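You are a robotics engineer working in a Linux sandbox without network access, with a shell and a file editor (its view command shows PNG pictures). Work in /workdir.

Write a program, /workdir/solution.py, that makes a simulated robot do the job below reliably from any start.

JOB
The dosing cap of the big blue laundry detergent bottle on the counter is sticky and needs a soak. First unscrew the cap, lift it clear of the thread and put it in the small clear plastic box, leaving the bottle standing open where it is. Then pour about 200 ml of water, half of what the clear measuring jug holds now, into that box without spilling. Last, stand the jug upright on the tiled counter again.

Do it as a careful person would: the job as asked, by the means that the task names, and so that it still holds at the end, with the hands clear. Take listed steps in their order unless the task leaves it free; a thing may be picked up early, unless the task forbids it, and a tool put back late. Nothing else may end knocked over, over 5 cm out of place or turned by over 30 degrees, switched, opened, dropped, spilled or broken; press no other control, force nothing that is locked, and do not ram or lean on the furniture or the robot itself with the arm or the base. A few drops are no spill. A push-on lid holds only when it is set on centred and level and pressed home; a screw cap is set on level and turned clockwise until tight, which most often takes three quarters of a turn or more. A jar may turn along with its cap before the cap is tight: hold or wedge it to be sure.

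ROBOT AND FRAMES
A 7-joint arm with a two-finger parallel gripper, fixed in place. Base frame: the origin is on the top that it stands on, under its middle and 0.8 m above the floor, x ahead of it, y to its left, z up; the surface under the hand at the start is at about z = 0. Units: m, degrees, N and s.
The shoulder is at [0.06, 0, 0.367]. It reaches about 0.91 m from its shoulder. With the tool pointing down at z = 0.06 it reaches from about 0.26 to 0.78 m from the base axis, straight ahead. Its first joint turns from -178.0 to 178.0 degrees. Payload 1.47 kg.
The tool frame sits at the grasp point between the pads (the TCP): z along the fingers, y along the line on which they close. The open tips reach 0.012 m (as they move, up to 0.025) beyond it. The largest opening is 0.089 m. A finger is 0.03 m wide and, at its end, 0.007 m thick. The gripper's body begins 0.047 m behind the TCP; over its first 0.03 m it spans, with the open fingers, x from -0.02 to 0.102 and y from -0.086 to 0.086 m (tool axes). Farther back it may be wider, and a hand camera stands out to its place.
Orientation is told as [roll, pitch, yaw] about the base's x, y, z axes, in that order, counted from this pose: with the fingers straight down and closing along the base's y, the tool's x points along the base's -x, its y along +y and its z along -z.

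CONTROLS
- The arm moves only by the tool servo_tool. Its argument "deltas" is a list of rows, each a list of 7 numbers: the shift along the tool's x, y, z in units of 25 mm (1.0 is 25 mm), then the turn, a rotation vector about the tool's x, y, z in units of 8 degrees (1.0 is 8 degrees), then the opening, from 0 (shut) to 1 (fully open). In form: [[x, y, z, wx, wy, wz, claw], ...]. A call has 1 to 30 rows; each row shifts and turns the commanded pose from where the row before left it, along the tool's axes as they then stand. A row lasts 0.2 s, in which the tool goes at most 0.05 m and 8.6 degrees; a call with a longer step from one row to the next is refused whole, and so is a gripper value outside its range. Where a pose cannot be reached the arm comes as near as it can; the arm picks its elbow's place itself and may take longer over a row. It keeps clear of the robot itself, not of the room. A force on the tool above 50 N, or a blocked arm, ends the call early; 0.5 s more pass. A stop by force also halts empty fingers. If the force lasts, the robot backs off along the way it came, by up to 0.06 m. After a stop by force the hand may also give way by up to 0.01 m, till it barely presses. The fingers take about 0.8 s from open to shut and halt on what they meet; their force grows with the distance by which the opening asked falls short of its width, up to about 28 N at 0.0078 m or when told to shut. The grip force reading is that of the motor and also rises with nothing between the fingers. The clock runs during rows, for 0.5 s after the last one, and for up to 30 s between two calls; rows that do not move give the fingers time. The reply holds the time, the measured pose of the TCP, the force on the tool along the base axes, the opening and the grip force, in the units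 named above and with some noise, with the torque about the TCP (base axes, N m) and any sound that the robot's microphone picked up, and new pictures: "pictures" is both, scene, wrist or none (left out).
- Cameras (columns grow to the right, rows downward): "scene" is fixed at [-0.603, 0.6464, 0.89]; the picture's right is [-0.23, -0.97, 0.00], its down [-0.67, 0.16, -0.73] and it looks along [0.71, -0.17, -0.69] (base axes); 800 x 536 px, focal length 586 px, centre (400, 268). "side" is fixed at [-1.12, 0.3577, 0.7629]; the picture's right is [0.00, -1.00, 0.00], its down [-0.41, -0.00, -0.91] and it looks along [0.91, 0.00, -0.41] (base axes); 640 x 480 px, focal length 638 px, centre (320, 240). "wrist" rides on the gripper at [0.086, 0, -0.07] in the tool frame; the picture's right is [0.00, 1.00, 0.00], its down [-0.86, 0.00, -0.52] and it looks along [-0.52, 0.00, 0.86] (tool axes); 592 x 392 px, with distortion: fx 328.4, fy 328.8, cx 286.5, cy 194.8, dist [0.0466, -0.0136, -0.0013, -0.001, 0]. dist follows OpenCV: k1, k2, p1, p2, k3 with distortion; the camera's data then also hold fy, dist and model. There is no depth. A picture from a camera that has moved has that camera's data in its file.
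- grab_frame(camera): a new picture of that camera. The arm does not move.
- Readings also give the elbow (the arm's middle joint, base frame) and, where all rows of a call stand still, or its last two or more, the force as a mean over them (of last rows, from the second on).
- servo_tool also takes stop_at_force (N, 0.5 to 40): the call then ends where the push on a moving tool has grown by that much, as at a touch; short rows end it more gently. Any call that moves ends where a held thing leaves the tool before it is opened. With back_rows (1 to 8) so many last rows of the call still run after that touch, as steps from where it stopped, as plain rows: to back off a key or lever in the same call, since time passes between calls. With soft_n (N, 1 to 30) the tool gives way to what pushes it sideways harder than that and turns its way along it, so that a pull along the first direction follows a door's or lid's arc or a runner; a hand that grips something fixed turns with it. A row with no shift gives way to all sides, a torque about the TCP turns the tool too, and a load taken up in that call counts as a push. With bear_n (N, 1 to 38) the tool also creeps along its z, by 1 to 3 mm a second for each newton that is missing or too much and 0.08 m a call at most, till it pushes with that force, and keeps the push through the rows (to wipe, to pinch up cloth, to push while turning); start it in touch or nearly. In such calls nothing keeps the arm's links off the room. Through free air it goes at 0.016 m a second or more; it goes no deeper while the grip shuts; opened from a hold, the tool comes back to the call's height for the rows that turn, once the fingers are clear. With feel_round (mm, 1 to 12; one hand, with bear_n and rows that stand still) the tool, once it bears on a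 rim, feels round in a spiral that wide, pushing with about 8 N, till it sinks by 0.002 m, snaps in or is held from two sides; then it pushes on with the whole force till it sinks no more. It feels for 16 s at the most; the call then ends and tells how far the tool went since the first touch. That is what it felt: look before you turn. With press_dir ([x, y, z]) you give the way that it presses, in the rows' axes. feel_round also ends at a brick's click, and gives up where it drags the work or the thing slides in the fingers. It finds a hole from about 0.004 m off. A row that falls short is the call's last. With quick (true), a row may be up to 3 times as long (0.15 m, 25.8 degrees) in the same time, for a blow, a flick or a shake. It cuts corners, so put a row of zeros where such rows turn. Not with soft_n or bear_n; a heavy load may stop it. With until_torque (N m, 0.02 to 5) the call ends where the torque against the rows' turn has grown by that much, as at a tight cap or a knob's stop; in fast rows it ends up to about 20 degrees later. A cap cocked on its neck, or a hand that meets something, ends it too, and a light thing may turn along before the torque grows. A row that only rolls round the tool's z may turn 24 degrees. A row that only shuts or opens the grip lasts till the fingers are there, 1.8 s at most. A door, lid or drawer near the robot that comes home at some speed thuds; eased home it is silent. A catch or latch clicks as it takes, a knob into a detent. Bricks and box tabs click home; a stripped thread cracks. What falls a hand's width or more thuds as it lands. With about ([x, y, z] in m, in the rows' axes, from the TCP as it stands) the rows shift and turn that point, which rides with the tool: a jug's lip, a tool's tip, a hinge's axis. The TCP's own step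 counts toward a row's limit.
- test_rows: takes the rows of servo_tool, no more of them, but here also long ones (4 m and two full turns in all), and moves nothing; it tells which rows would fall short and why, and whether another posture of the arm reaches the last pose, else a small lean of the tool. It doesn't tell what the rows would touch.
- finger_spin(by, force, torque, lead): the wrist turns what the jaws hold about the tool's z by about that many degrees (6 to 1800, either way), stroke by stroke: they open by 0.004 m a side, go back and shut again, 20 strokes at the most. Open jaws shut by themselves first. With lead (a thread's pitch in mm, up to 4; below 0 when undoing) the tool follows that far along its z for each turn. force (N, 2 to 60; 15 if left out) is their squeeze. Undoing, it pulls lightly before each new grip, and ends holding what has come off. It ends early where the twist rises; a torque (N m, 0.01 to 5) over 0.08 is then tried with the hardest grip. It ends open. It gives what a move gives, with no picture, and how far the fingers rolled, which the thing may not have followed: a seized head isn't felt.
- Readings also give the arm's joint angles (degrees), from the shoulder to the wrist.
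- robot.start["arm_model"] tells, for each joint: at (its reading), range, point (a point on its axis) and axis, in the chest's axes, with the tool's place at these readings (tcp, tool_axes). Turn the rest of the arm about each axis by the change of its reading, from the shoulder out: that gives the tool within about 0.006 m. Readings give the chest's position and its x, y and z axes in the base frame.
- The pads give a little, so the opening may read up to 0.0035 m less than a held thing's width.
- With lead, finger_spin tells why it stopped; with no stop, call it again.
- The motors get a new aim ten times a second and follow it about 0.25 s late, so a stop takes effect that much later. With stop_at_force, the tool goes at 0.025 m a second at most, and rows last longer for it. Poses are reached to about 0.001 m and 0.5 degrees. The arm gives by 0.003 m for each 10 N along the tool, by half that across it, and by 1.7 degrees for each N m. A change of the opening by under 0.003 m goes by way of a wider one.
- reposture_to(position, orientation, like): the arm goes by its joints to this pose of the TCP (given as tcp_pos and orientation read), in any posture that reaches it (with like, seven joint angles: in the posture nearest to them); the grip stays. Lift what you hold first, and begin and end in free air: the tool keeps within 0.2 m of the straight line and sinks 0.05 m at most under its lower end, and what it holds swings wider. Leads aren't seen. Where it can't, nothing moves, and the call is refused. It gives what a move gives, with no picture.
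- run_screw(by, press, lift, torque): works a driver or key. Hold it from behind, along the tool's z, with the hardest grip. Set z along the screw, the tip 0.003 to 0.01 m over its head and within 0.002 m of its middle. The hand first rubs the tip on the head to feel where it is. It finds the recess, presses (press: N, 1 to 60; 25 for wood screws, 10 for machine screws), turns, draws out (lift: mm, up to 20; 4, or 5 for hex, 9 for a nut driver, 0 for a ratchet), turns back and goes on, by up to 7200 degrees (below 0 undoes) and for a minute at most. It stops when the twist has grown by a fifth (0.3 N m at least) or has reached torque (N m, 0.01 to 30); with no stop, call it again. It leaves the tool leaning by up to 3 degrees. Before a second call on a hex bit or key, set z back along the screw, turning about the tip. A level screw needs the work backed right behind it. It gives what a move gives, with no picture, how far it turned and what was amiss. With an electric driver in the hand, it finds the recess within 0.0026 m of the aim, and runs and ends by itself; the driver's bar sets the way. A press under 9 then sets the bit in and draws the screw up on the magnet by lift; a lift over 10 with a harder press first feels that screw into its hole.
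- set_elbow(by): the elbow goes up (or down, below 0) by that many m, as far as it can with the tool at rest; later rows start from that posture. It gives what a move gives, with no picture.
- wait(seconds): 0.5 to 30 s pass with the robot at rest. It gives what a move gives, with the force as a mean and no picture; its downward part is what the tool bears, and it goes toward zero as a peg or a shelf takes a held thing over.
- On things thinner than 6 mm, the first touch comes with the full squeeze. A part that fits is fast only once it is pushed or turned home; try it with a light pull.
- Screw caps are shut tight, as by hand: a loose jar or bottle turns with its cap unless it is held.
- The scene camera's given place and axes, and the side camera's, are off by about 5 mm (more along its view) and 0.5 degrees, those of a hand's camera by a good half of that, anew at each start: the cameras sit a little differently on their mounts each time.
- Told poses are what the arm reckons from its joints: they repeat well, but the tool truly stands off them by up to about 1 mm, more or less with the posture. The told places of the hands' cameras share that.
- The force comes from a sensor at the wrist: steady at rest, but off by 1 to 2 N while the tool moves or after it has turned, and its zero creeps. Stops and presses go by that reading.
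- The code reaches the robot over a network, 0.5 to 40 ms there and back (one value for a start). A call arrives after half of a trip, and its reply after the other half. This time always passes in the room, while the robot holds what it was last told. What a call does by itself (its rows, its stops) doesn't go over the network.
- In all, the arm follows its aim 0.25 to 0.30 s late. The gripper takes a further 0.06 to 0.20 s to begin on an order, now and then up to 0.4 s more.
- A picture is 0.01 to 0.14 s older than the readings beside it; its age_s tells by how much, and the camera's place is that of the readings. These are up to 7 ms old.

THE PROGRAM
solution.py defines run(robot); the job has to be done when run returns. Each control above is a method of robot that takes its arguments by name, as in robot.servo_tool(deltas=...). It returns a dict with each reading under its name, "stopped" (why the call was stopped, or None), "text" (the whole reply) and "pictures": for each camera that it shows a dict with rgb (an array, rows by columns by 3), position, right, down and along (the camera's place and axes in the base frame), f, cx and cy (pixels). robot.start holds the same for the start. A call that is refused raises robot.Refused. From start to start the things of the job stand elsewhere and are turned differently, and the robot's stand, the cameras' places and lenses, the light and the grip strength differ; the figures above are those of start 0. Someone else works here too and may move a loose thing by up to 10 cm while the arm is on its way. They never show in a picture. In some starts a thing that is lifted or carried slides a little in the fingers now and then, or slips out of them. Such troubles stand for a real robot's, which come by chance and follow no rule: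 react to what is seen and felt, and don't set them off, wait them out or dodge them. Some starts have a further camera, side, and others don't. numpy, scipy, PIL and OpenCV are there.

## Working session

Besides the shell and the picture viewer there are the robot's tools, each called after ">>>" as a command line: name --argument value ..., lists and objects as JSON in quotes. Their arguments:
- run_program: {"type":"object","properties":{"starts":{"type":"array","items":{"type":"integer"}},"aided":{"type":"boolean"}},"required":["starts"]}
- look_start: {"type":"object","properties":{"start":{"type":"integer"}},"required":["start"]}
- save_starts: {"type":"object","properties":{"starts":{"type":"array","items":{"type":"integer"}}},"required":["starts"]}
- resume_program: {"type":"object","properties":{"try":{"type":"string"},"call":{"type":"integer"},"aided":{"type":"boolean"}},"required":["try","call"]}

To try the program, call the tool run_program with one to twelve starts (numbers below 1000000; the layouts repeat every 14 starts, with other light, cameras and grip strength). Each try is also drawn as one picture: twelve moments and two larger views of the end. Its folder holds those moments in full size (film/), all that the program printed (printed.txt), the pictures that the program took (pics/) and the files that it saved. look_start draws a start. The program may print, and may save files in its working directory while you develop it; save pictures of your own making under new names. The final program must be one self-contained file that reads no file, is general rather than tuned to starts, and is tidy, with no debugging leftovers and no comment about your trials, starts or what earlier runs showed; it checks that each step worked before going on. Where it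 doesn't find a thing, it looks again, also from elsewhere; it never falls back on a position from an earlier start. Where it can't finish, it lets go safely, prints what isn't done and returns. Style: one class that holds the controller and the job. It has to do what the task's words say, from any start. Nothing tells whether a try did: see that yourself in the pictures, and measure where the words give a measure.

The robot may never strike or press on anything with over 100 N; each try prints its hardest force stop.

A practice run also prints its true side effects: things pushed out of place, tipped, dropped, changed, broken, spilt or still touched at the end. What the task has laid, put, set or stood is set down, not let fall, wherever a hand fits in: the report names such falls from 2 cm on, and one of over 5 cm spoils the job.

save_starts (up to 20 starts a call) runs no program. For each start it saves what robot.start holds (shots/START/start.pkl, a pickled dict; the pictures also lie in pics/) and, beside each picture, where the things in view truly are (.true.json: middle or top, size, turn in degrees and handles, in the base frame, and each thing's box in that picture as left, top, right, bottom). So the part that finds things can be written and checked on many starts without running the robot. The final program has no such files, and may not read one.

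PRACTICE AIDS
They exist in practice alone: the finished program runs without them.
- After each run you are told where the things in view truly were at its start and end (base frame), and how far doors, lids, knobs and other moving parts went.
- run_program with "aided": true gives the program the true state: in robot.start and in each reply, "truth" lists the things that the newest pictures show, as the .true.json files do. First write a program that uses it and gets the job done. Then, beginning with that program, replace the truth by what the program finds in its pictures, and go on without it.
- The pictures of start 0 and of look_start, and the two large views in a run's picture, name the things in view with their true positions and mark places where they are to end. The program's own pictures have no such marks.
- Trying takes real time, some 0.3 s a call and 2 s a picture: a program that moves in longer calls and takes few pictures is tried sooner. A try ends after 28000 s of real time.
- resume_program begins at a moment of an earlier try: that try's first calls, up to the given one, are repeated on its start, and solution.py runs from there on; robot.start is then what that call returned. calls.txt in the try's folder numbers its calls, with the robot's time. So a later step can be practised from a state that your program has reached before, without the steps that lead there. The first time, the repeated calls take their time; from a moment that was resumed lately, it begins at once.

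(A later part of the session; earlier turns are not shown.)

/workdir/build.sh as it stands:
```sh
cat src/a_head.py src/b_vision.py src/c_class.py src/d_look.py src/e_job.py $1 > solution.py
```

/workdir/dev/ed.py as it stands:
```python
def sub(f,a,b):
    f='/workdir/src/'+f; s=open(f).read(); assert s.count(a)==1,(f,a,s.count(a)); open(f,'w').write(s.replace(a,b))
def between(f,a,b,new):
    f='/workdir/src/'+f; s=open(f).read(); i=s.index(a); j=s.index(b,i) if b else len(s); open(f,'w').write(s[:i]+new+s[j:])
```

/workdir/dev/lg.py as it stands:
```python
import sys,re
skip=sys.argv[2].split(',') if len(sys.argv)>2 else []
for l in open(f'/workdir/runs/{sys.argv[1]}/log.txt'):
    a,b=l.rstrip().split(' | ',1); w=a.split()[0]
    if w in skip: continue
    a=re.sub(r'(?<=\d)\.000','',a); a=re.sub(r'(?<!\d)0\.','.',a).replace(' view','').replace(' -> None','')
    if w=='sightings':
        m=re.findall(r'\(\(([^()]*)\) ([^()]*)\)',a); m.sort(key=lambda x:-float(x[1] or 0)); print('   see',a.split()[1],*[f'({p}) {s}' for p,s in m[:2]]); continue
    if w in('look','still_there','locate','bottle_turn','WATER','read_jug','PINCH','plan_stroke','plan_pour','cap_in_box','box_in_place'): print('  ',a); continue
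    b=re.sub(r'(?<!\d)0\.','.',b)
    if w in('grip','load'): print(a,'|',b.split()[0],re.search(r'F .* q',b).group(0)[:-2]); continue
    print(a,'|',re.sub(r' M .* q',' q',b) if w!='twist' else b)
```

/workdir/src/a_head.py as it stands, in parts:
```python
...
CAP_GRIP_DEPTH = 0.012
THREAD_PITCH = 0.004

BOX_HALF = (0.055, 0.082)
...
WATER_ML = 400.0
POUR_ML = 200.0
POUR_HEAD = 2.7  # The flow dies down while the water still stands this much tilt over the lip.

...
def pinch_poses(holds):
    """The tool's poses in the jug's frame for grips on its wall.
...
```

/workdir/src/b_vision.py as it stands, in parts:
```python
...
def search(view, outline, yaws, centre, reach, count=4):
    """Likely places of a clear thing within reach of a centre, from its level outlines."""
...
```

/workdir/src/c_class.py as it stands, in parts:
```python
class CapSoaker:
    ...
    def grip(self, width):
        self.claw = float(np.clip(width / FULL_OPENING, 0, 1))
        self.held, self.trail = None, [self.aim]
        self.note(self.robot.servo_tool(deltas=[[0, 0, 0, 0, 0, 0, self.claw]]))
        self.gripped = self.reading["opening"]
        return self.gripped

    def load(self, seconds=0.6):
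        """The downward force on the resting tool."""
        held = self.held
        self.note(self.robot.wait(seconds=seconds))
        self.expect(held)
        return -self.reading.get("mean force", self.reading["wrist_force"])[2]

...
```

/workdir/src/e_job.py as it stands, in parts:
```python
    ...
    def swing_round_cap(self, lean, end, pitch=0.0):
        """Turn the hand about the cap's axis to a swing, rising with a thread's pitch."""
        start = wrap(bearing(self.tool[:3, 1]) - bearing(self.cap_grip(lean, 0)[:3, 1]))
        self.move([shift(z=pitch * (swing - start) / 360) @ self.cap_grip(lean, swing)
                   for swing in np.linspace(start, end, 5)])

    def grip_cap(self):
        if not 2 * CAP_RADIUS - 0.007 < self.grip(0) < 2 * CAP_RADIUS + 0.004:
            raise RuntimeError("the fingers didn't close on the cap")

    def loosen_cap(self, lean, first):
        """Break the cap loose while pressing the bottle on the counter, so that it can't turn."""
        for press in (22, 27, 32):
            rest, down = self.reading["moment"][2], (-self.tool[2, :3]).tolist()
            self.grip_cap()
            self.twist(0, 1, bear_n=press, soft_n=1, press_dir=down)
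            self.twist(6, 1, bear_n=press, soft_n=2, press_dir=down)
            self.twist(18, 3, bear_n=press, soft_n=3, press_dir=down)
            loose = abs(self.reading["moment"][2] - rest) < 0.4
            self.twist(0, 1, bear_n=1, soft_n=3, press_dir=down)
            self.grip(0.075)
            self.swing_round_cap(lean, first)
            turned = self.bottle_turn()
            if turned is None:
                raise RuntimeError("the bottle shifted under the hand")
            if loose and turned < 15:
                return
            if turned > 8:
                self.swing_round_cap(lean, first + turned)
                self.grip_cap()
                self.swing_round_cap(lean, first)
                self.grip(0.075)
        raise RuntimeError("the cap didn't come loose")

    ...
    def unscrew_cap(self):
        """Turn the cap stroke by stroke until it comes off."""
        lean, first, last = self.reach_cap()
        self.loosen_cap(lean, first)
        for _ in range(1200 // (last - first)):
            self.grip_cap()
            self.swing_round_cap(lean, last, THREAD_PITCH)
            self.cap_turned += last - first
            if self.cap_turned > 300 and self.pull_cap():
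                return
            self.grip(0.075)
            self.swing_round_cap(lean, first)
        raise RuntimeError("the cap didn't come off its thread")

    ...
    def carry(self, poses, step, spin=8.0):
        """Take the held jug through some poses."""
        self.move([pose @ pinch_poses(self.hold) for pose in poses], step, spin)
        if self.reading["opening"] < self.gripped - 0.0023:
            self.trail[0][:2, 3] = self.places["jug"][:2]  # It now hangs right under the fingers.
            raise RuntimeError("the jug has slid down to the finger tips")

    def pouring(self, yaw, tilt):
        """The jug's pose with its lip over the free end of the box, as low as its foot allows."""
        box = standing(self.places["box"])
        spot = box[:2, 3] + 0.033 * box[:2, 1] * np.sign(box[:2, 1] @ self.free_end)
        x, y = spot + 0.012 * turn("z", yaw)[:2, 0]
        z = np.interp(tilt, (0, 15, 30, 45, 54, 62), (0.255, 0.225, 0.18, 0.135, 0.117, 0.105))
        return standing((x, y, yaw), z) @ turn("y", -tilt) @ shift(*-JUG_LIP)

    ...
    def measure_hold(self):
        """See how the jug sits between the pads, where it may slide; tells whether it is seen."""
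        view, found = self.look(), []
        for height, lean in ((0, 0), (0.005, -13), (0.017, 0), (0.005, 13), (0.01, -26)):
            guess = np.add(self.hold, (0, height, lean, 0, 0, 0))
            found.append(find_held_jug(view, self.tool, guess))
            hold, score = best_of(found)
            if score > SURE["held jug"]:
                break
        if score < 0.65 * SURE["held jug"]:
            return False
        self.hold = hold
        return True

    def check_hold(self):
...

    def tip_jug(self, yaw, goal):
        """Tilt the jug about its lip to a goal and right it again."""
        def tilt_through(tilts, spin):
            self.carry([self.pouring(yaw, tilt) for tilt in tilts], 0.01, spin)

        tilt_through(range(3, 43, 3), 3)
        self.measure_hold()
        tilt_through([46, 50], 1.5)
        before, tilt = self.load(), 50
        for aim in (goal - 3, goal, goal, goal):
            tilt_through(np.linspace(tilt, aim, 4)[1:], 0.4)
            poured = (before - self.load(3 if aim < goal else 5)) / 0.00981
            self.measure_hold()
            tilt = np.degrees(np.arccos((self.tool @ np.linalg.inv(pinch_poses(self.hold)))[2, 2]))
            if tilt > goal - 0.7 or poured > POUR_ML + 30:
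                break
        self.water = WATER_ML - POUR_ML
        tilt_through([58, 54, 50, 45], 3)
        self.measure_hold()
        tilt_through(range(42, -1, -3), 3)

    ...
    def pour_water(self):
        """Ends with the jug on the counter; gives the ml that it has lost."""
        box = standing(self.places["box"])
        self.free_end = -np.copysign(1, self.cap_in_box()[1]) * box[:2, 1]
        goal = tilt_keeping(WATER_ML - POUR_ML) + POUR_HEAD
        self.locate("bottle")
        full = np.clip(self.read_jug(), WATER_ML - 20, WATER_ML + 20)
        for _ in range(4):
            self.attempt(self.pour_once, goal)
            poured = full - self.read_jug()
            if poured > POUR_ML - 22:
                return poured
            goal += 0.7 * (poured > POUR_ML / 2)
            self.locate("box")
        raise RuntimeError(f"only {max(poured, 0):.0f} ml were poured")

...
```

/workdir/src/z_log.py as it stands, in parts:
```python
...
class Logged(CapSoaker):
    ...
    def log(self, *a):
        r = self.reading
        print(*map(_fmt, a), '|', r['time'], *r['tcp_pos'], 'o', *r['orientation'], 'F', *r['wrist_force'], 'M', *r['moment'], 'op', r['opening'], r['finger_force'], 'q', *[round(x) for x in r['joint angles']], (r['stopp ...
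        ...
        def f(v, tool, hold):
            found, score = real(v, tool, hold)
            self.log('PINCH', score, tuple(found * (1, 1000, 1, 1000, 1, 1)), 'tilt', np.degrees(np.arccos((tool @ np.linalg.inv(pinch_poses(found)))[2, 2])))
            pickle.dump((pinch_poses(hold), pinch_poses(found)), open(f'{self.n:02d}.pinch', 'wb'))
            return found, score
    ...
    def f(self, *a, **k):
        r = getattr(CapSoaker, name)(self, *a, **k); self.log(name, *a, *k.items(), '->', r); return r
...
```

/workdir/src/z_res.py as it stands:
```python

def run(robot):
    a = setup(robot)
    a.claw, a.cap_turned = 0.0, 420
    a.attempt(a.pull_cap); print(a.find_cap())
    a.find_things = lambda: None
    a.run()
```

```bash
cd /workdir/dev && cat > e1.py <<'E'
from ed import *
sub('e_job.py','''        self.hold = hold
        return True
''','''        change = hold - self.hold
        slid = (np.abs(change[:3]) > (4, 0.006, 2)).any()
        self.hold = hold if slid else self.hold + 0.4 * change
        return True
''')
between('e_job.py','    def tip_jug(self','        self.water = WATER_ML - POUR_ML','''    def jug_tilt(self):
        return np.degrees(np.arccos((self.tool @ np.linalg.inv(pinch_poses(self.hold)))[2, 2]))

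    def tip_jug(self, yaw, goal):
        """Tilt the jug about its lip to a goal and right it again."""
        def tilt_through(tilts, spin):
            self.carry([self.pouring(yaw, tilt) for tilt in tilts], 0.01, spin)

        tilt_through(range(3, 43, 3), 3)
        self.measure_hold()
        tilt_through([46, 50], 1.5)
        before, aim = self.load(), goal - 3
        for pause in (3, 5, 5, 5):
            tilt_through(np.linspace(self.jug_tilt(), aim, 4)[1:], 0.4)
            poured = (before - self.load(pause)) / 0.00981
            lag = aim - self.jug_tilt()
            self.measure_hold()
            if self.jug_tilt() > goal - 0.4 or poured > POUR_ML + 30:
                break
            aim = goal + np.clip(lag / 2, -0.4, 0.4)
''')
sub('e_job.py','''    def loosen_cap(self, lean, first):''','''    def turn_cap_back(self, lean, first, degrees):
        self.swing_round_cap(lean, first + degrees)
        self.grip_cap()
        self.swing_round_cap(lean, first)
        self.grip(0.075)

    def loosen_cap(self, lean, first):''')
sub('e_job.py','''                self.swing_round_cap(lean, first + turned)
                self.grip_cap()
                self.swing_round_cap(lean, first)
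                self.grip(0.075)
''','''                self.turn_cap_back(lean, first, turned)
''')
sub('e_job.py','''        self.loosen_cap(lean, first)
        for _''','''        if self.cap_turned > THREAD_TURN:  # A cap that fell back on its neck jams till it's seated.
            self.turn_cap_back(lean, first, min(25, last - first))
        self.loosen_cap(lean, first)
        for _''')
sub('e_job.py','self.cap_turned > 300 and','self.cap_turned > THREAD_TURN and')
sub('a_head.py','''THREAD_PITCH = 0.004
''','''CAP_OPENING = 0.075
THREAD_PITCH = 0.004
THREAD_TURN = 300
''')
s=open('/workdir/src/e_job.py').read().replace('self.grip(0.075)','self.grip(CAP_OPENING)'); open('/workdir/src/e_job.py','w').write(s)
E
python e1.py; rm e1.py; cd ..; awk 'length>100{print FILENAME": "FNR": "$0}' src/[a-e]_*.py; sh build.sh src/z_log.py; python -c "import solution"
```

```text
(no output)
```

>>> run_program --starts '[309,314,316,302]'

```text
start 309: the program ran to its end; ended at 212 s after 104 calls; force stops 0; side effects: none; picture: runs/034_start309/film.png
truly, at the start (base frame, m): laundry detergent middle [0.669, 0.053, 0.142], turned 139.0 degrees; lid middle [0.669, 0.053, 0.267], turned 139.0 degrees; clear plastic box middle [0.436, -0.297, 0.03], turned -168.0 degrees; measuring jug middle [0.209, -0.229, 0.073], turned 30.0 degrees; tiled counter top [0.1, -0.24, 0.0], turned 180.0 degrees; bottle cap middle [0.267, -0.592, 0.319], turned 145.0 degrees; bottle cap middle [0.226, -0.504, 0.229], turned 130.0 degrees; big water bottle middle [0.267, -0.592, 0.162], turned 145.0 degrees; shoe soap bottle middle [0.226, -0.504, 0.117], turned 130.0 degrees; tap gooseneck middle [0.744, -0.517, 0.404], turned to 0.0 degrees (shut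 -20.0, open 15.0); spray head middle [0.733, -0.419, 0.305], turned to 0.0 degrees (shut -25.0, open 30.0)
truly, at the end (base frame, m): laundry detergent middle [0.669, 0.053, 0.142], turned 140.0 degrees; lid middle [0.443, -0.317, 0.028], turned 116.0 degrees; clear plastic box middle [0.437, -0.298, 0.03], turned -168.0 degrees; measuring jug middle [0.208, -0.229, 0.073], turned 31.0 degrees; tiled counter top [0.1, -0.24, 0.0], turned 180.0 degrees; bottle cap middle [0.226, -0.504, 0.229], turned 130.0 degrees; bottle cap middle [0.267, -0.592, 0.319], turned 145.0 degrees; shoe soap bottle middle [0.226, -0.504, 0.117], turned 130.0 degrees
truly, parts that move: tap gooseneck turns from -20 (shut) to 15 (open) degrees: 0 at the start, 0 to 0 on the way, 0 at the end; spray head turns from -25 (shut) to 30 (open) degrees: 0 at the start, 0 to 0 on the way, 0 at the end; tap spout turns from -70 (shut) to 70 (open) degrees: 0 at the start, 0 to 0 on the way, 0 at the end; tap lever turns from 0 (shut) to 90 (open) degrees: 0 at the start, 0 to 0 on the way, 0 at the end; right insole toe turns from -75 (shut) to 75 (open) degrees: -0 at the start, -0 to -0 on the way, -0 at the end; right insole heel turns from -75 (shut) to 75 (open) degrees: 0 at the start, 0 to 0 on the way, 0 at the end
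Done: the cap soaks in about 199 ml and the jug stands again.

start 314: the program ran to its end; ended at 229 s after 110 calls; force stops 0; side effects: none; picture: runs/034_start314/film.png
truly, at the start (base frame, m): laundry detergent middle [0.012, -0.219, 0.142], turned 144.0 degrees; lid middle [0.012, -0.219, 0.267], turned 144.0 degrees; clear plastic box middle [0.347, -0.314, 0.03], turned -78.0 degrees; measuring jug middle [0.036, -0.62, 0.073], turned 32.0 degrees; tiled counter top [0.29, -0.65, 0.0], turned -90.0 degrees
truly, at the end (base frame, m): laundry detergent middle [0.013, -0.218, 0.142], turned 150.0 degrees; lid middle [0.366, -0.311, 0.028], turned 152.0 degrees; clear plastic box middle [0.347, -0.314, 0.03], turned -78.0 degrees; measuring jug middle [0.037, -0.619, 0.073], turned 34.0 degrees; tiled counter top [0.29, -0.65, 0.0], turned -90.0 degrees; right insole heel middle [0.181, -0.719, 0.003], turned to 0.0 degrees (shut -75.0, open 75.0)
truly, parts that move: spray head turns from -25 (shut) to 30 (open) degrees: 0 at the start, 0 to 0 on the way, 0 at the end; tap gooseneck turns from -20 (shut) to 15 (open) degrees: 0 at the start, 0 to 0 on the way, 0 at the end; tap spout turns from -70 (shut) to 70 (open) degrees: 0 at the start, 0 to 0 on the way, 0 at the end; tap lever turns from 0 (shut) to 90 (open) degrees: 0 at the start, 0 to 0 on the way, 0 at the end; right insole toe turns from -75 (shut) to 75 (open) degrees: -0 at the start, -0 to -0 on the way, -0 at the end; right insole heel turns from -75 (shut) to 75 (open) degrees: 0 at the start, 0 to 0 on the way, 0 at the end
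Done: the cap soaks in about 180 ml and the jug stands again.

start 316: the program ran to its end; ended at 214 s after 104 calls; force stops 0; side effects: none; picture: runs/034_start316/film.png
truly, at the start (base frame, m): laundry detergent middle [0.315, 0.147, 0.142], turned 125.0 degrees; lid middle [0.315, 0.147, 0.267], turned 124.0 degrees; clear plastic box middle [0.313, 0.347, 0.03], turned 12.0 degrees; measuring jug middle [0.692, 0.031, 0.073], turned -95.0 degrees; tiled counter top [0.65, 0.29, 0.0], turned 0.0 degrees
truly, at the end (base frame, m): laundry detergent middle [0.316, 0.148, 0.142], turned 130.0 degrees; lid middle [0.309, 0.365, 0.028], turned 86.0 degrees; clear plastic box middle [0.314, 0.348, 0.03], turned 12.0 degrees; measuring jug middle [0.698, 0.035, 0.073], turned -90.0 degrees; tiled counter top [0.65, 0.29, 0.0], turned 0.0 degrees; right insole heel middle [0.719, 0.181, 0.003], turned to 0.0 degrees (shut -75.0, open 75.0)
truly, parts that move: spray head turns from -25 (shut) to 30 (open) degrees: 0 at the start, 0 to 0 on the way, 0 at the end; tap gooseneck turns from -20 (shut) to 15 (open) degrees: 0 at the start, 0 to 0 on the way, 0 at the end; tap spout turns from -70 (shut) to 70 (open) degrees: 0 at the start, 0 to 0 on the way, 0 at the end; tap lever turns from 0 (shut) to 90 (open) degrees: 0 at the start, 0 to 0 on the way, 0 at the end; right insole toe turns from -75 (shut) to 75 (open) degrees: -0 at the start, -0 to -0 on the way, -0 at the end; right insole heel turns from -75 (shut) to 75 (open) degrees: 0 at the start, 0 to 0 on the way, 0 at the end
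Done: the cap soaks in about 187 ml and the jug stands again.

start 302: the program ran to its end; ended at 218 s after 103 calls; force stops 0; side effects: none; picture: runs/034_start302/film.png
truly, at the start (base frame, m): laundry detergent middle [0.315, 0.147, 0.142], turned 125.0 degrees; lid middle [0.315, 0.147, 0.267], turned 124.0 degrees; clear plastic box middle [0.313, 0.347, 0.03], turned 12.0 degrees; measuring jug middle [0.692, 0.031, 0.073], turned -95.0 degrees; tiled counter top [0.65, 0.29, 0.0], turned 0.0 degrees; spray head middle [0.017, 0.469, 0.305], turned to 0.0 degrees (shut -25.0, open 30.0); bottle cap middle [0.483, 0.642, 0.319], turned -35.0 degrees; tap gooseneck middle [0.006, 0.566, 0.404], turned to 0.0 degrees (shut -20.0, open 15.0); bottle cap middle [0.524, 0.554, 0.229], turned -50.0 degrees
truly, at the end (base frame, m): laundry detergent middle [0.318, 0.151, 0.142], turned 132.0 degrees; lid middle [0.308, 0.364, 0.028], turned 90.0 degrees; clear plastic box middle [0.314, 0.348, 0.03], turned 12.0 degrees; measuring jug middle [0.692, 0.033, 0.073], turned -96.0 degrees; tiled counter top [0.65, 0.29, 0.0], turned 0.0 degrees; right insole heel middle [0.719, 0.181, 0.003], turned to 0.0 degrees (shut -75.0, open 75.0)
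truly, parts that move: spray head turns from -25 (shut) to 30 (open) degrees: 0 at the start, 0 to 0 on the way, 0 at the end; tap gooseneck turns from -20 (shut) to 15 (open) degrees: 0 at the start, 0 to 0 on the way, 0 at the end; tap spout turns from -70 (shut) to 70 (open) degrees: 0 at the start, 0 to 0 on the way, 0 at the end; tap lever turns from 0 (shut) to 90 (open) degrees: 0 at the start, 0 to 0 on the way, 0 at the end; right insole toe turns from -75 (shut) to 75 (open) degrees: -0 at the start, -0 to -0 on the way, -0 at the end; right insole heel turns from -75 (shut) to 75 (open) degrees: 0 at the start, 0 to 0 on the way, 0 at the end
Done: the cap soaks in about 182 ml and the jug stands again.
```

```bash
cd /workdir/dev && cat > pf5.py <<'E'
import glob,re,collections,numpy as np
G=collections.defaultdict(list)
for r in sorted(sum([glob.glob(f'../runs/{p}*') for p in '021 022 024 025 028 033 034'.split()],[])):
    L=open(r+'/log.txt').read().split('\n')
    P=[i for i,l in enumerate(L) if l.startswith('plan_pour')]; W=[float(l.split()[2]) for l in L if l.startswith('read_jug')]
    if len(P)!=1 or len(W)!=2: continue
    L=L[P[0]:]; F=lambda l:-float(re.search(r' F \S+ \S+ (\S+)',l).group(1))
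    loads=[float(l.split('->')[1].split()[0]) for l in L if l.startswith('load')]
    k=[i for i,l in enumerate(L) if '0.003 (stop_at_force' in l]
    if not k: continue
    k=k[0]; f=[l for l in L[:k] if l.startswith('follow')]
    after=np.mean([F(l) for l in f[-2:]])-np.mean([F(l) for l in L[k+1:k+3]])
    full=loads[1]-loads[0]
    G[int(r.split('start')[1])%14, L[0].split('((')[1].split()[0]].append((full,(full-after)/.00981,W[0],W[0]-W[1]))
for k,v in sorted(G.items()): print(k,len(v),np.mean(v,0).round(2),np.std(v,0).round(2))
a=np.vstack(list(G.values())); print(a.mean(0),a.std(0),np.corrcoef(a.T).round(2))
E
python pf5.py
```

```text
(0, '92') 3 [  5.55 203.53 395.   201.54] [ 0.04 16.23  1.89  6.56]
(1, '-92') 5 [  5.51 198.17 392.03 201.01] [ 0.12 50.24  2.2   2.5 ]
(2, '92') 2 [  5.68 225.28 396.29 202.1 ] [2.000e-02 2.956e+01 8.900e-01 4.480e+00]
(3, '92') 1 [  5.81 230.38 393.   208.41] [0. 0. 0. 0.]
(4, '107') 2 [  5.52 239.04 382.26 205.36] [0.15 2.55 3.85 1.43]
(4, '92') 1 [  5.6  219.16 370.08 182.16] [0. 0. 0. 0.]
(5, '92') 2 [  5.62 224.26 393.74 206.72] [ 0.   12.23  2.    1.72]
(6, '-92') 3 [  5.58 210.67 394.42 185.87] [ 0.12 12.49  4.05  8.71]
(6, '92') 1 [  5.59 218.14 396.13 197.67] [0. 0. 0. 0.]
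(7, '72') 3 [  5.67 243.63 393.84 203.42] [ 0.12 31.76  0.95  4.23]
(7, '92') 1 [  5.64 172.27 396.53 204.39] [0. 0. 0. 0.]
(8, '-92') 3 [  5.59 235.47 392.51 183.32] [ 0.29 36.78  1.67  2.73]
(8, '72') 1 [  5.43 242.61 397.14 201.88] [0. 0. 0. 0.]
(9, '92') 4 [  5.76 234.71 393.35 203.34] [0.17 6.26 1.93 7.52]
(10, '72') 3 [  5.45 225.96 401.17 204.1 ] [ 0.12 27.71  0.71  2.89]
(11, '107') 4 [  5.64 240.32 391.33 196.66] [ 0.05 10.8   3.89  3.89]
(12, '52') 4 [  5.65 219.42 394.87 202.58] [ 0.16 24.3   2.63  6.85]
(13, '-52') 5 [  5.58 217.94 398.23 195.01] [ 0.06 25.83  3.99  4.67]
[  5.60375    222.41335372 393.70310417 198.91829167] [ 0.1518034  30.13367438  5.59214448  8.432568  ] [[ 1.    0.36 -0.11  0.01]
 [ 0.36  1.   -0.11 -0.01]
 [-0.11 -0.11  1.    0.19]
 [ 0.01 -0.01  0.19  1.  ]]
```

```bash
cd /workdir && sed -i 's/^POUR_HEAD = 2.7 /POUR_HEAD = 2.85 /' src/a_head.py && grep -n POUR_HEAD src/a_head.py && sh build.sh "src/z_log.py src/z_res0.py src/z_res.py"
```

```text
46:POUR_HEAD = 2.85  # The flow dies down while the water still stands this much tilt over the lip.
```

>>> resume_program --try "028_start309" --call 40

```text
start 309: the program ran to its end; ended at 318 s after 139 calls; force stops 0; side effects: none; picture: runs/035_start309/film.png
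truly, at the start (base frame, m): laundry detergent middle [0.669, 0.053, 0.142], turned 139.0 degrees; lid middle [0.669, 0.053, 0.267], turned 139.0 degrees; clear plastic box middle [0.436, -0.297, 0.03], turned -168.0 degrees; measuring jug middle [0.209, -0.229, 0.073], turned 30.0 degrees; tiled counter top [0.1, -0.24, 0.0], turned 180.0 degrees; bottle cap middle [0.267, -0.592, 0.319], turned 145.0 degrees; bottle cap middle [0.226, -0.504, 0.229], turned 130.0 degrees; big water bottle middle [0.267, -0.592, 0.162], turned 145.0 degrees; shoe soap bottle middle [0.226, -0.504, 0.117], turned 130.0 degrees; tap gooseneck middle [0.744, -0.517, 0.404], turned to 0.0 degrees (shut -20.0, open 15.0); spray head middle [0.733, -0.419, 0.305], turned to 0.0 degrees (shut -25.0, open 30.0)
truly, at the end (base frame, m): laundry detergent middle [0.669, 0.054, 0.142], turned 139.0 degrees; lid middle [0.437, -0.317, 0.028], turned -44.0 degrees; clear plastic box middle [0.436, -0.298, 0.03], turned -168.0 degrees; measuring jug middle [0.208, -0.23, 0.073], turned 28.0 degrees; tiled counter top [0.1, -0.24, 0.0], turned 180.0 degrees; bottle cap middle [0.226, -0.504, 0.229], turned 130.0 degrees; bottle cap middle [0.267, -0.592, 0.319], turned 145.0 degrees; shoe soap bottle middle [0.226, -0.504, 0.117], turned 130.0 degrees
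truly, parts that move: tap gooseneck turns from -20 (shut) to 15 (open) degrees: 0 at the start, 0 to 0 on the way, 0 at the end; spray head turns from -25 (shut) to 30 (open) degrees: 0 at the start, 0 to 0 on the way, 0 at the end; tap spout turns from -70 (shut) to 70 (open) degrees: 0 at the start, 0 to 0 on the way, 0 at the end; tap lever turns from 0 (shut) to 90 (open) degrees: 0 at the start, 0 to 0 on the way, 0 at the end; right insole toe turns from -75 (shut) to 75 (open) degrees: -0 at the start, -0 to -0 on the way, -0 at the end; right insole heel turns from -75 (shut) to 75 (open) degrees: 0 at the start, 0 to 0 on the way, 0 at the end
Looking again: the cap slipped out of the hand.
Looking again: the cap was not found.
False
Done: the cap soaks in about 198 ml and the jug stands again.
```

```bash
cd /workdir && python dev/lg.py 035_start309 look,reposture | grep "twist [16]\|bottle_turn\|force 5" | cut -c1-140; sh build.sh src/z_log.py
```

```text
follow (T(.669 .052 .334)) (stop_at_force 5) -> False | 85.7 .6677 .0538 .3141 o .3 .0 -69.6 F .5 .6 1.0 q -10 29 20 81 -10 71 -99 stopped i
   bottle_turn -> 0
twist 6 1 (bear_n 22) (soft_n 2) (press_dir (-.002 -.003 1)) | 171.9 .6696 .057 .2748 o .1 .6 86.0 F -1.6 1.0 22.0 M .04 .03 -.09 op .0581 2
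twist 18 3 (bear_n 22) (soft_n 3) (press_dir (-.002 -.003 1)) | 173.6 .6683 .0572 .275 o .2 .6 104.0 F -2.3 1.0 21.7 M .04 .04 -.1 op .0581 
   bottle_turn -> -2
follow (T(.670 .056 .332)) (stop_at_force 5) -> True | 191.2 .6702 .0558 .3337 o .2 .2 -69.8 F .4 -.2 .0 q -10 30 21 77 -10 75 -99
```

```bash
cd /workdir/dev && cat > e1.py <<'E'
from ed import *
sub('e_job.py','''        self.water = WATER_ML - POUR_ML
''','''        self.water, self.steps_done = WATER_ML - POUR_ML, 3
''')
sub('e_job.py','''                return poured
            goal += ''','''                if self.steps_done < 3:
                    raise RuntimeError("the jug has lost its water, but not by a finished pour")
                return poured
            self.steps_done = 2
            goal += ''')
E
python e1.py; rm e1.py; cd ..; sh build.sh; python - <<'E'
import ast,re
src=open('solution.py').read(); t=ast.parse(src)
names=[n.name for n in ast.walk(t) if isinstance(n,(ast.FunctionDef,ast.ClassDef))]+[x.id for n in t.body if isinstance(n,ast.Assign) for x in n.targets]
print('unused',[n for n in names if len(re.findall(r'\b'+n+r'\b',src))<2])
print('attrs',[a for a in set(re.findall(r'self\.(\w+)',src)) if len(re.findall(r'\b'+a+r'\b',src))<2])
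for f in ast.walk(t):
    if isinstance(f,ast.FunctionDef):
        st={n.id for n in ast.walk(f) if isinstance(n,ast.Name) and isinstance(n.ctx,ast.Store)}|{a.arg for a in f.args.args}
        ld={n.id for n in ast.walk(f) if isinstance(n,ast.Name) and isinstance(n.ctx,ast.Load)}
        if st-ld-{'_'}: print(f.name,st-ld-{'_'})
L=src.split('\n')
for i,l in enumerate(L):
    if re.match(r'(def|class) ',l) and not (L[i-1]==L[i-2]=='' and L[i-3]): print('spacing',i+1,l)
    if len(l)>100 or l!=l.rstrip(): print('line',i+1)
print(len(L),'classes',[n.name for n in t.body if isinstance(n,ast.ClassDef)])
print(*[l.strip() for l in L if '#' in l or 'print(' in l or 'open(' in l],sep='\n')
E
```

```text
unused ['__init__']
attrs []
search {'score'}
1413 classes ['CapSoaker']
# Lengths are in m and angles in degrees. A pose is a 4 x 4 matrix in the base frame; the place
# of a thing that stands on the counter is (x, y, yaw).
# The jug's frame sits under its axis, with x towards the handle and the spout on the other side.
POUR_HEAD = 2.85  # The flow dies down while the water still stands this much tilt over the lip.
# For each thing: the height to look at, and the score from which a sighting counts as sure.
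# An upright block is (x, y, yaw, half length, half width, corner radius, top).
# Balls (x, y, z, radius) that cover the wrist, the gripper's body and its camera, in tool axes.
# The outline of a fully open finger as the hand's camera sees it, in tool axes.
foot = foot[~in_mouth(view, jug, foot[:, 0])]  # Under water it isn't where it seems to be.
# ---- Readings and moves ----
# ---- The arm's kinematics and its room to move ----
# ---- Looking ----
# ---- The cap ----
if self.cap_turned > THREAD_TURN:  # A cap that fell back on its neck jams till it's seated.
# ---- The jug ----
self.trail[0][:2, 3] = self.places["jug"][:2]  # It now hangs right under the fingers.
# ---- The job ----
print(f"Looking again: {trouble}.")
print(f"Done: the cap soaks in about {poured:.0f} ml and the jug stands again.")
print(f"Stopped: {trouble}. Not done: {', '.join(STEPS[self.steps_done:])}.")
print(f"The hand could not draw back: {further}.")
```

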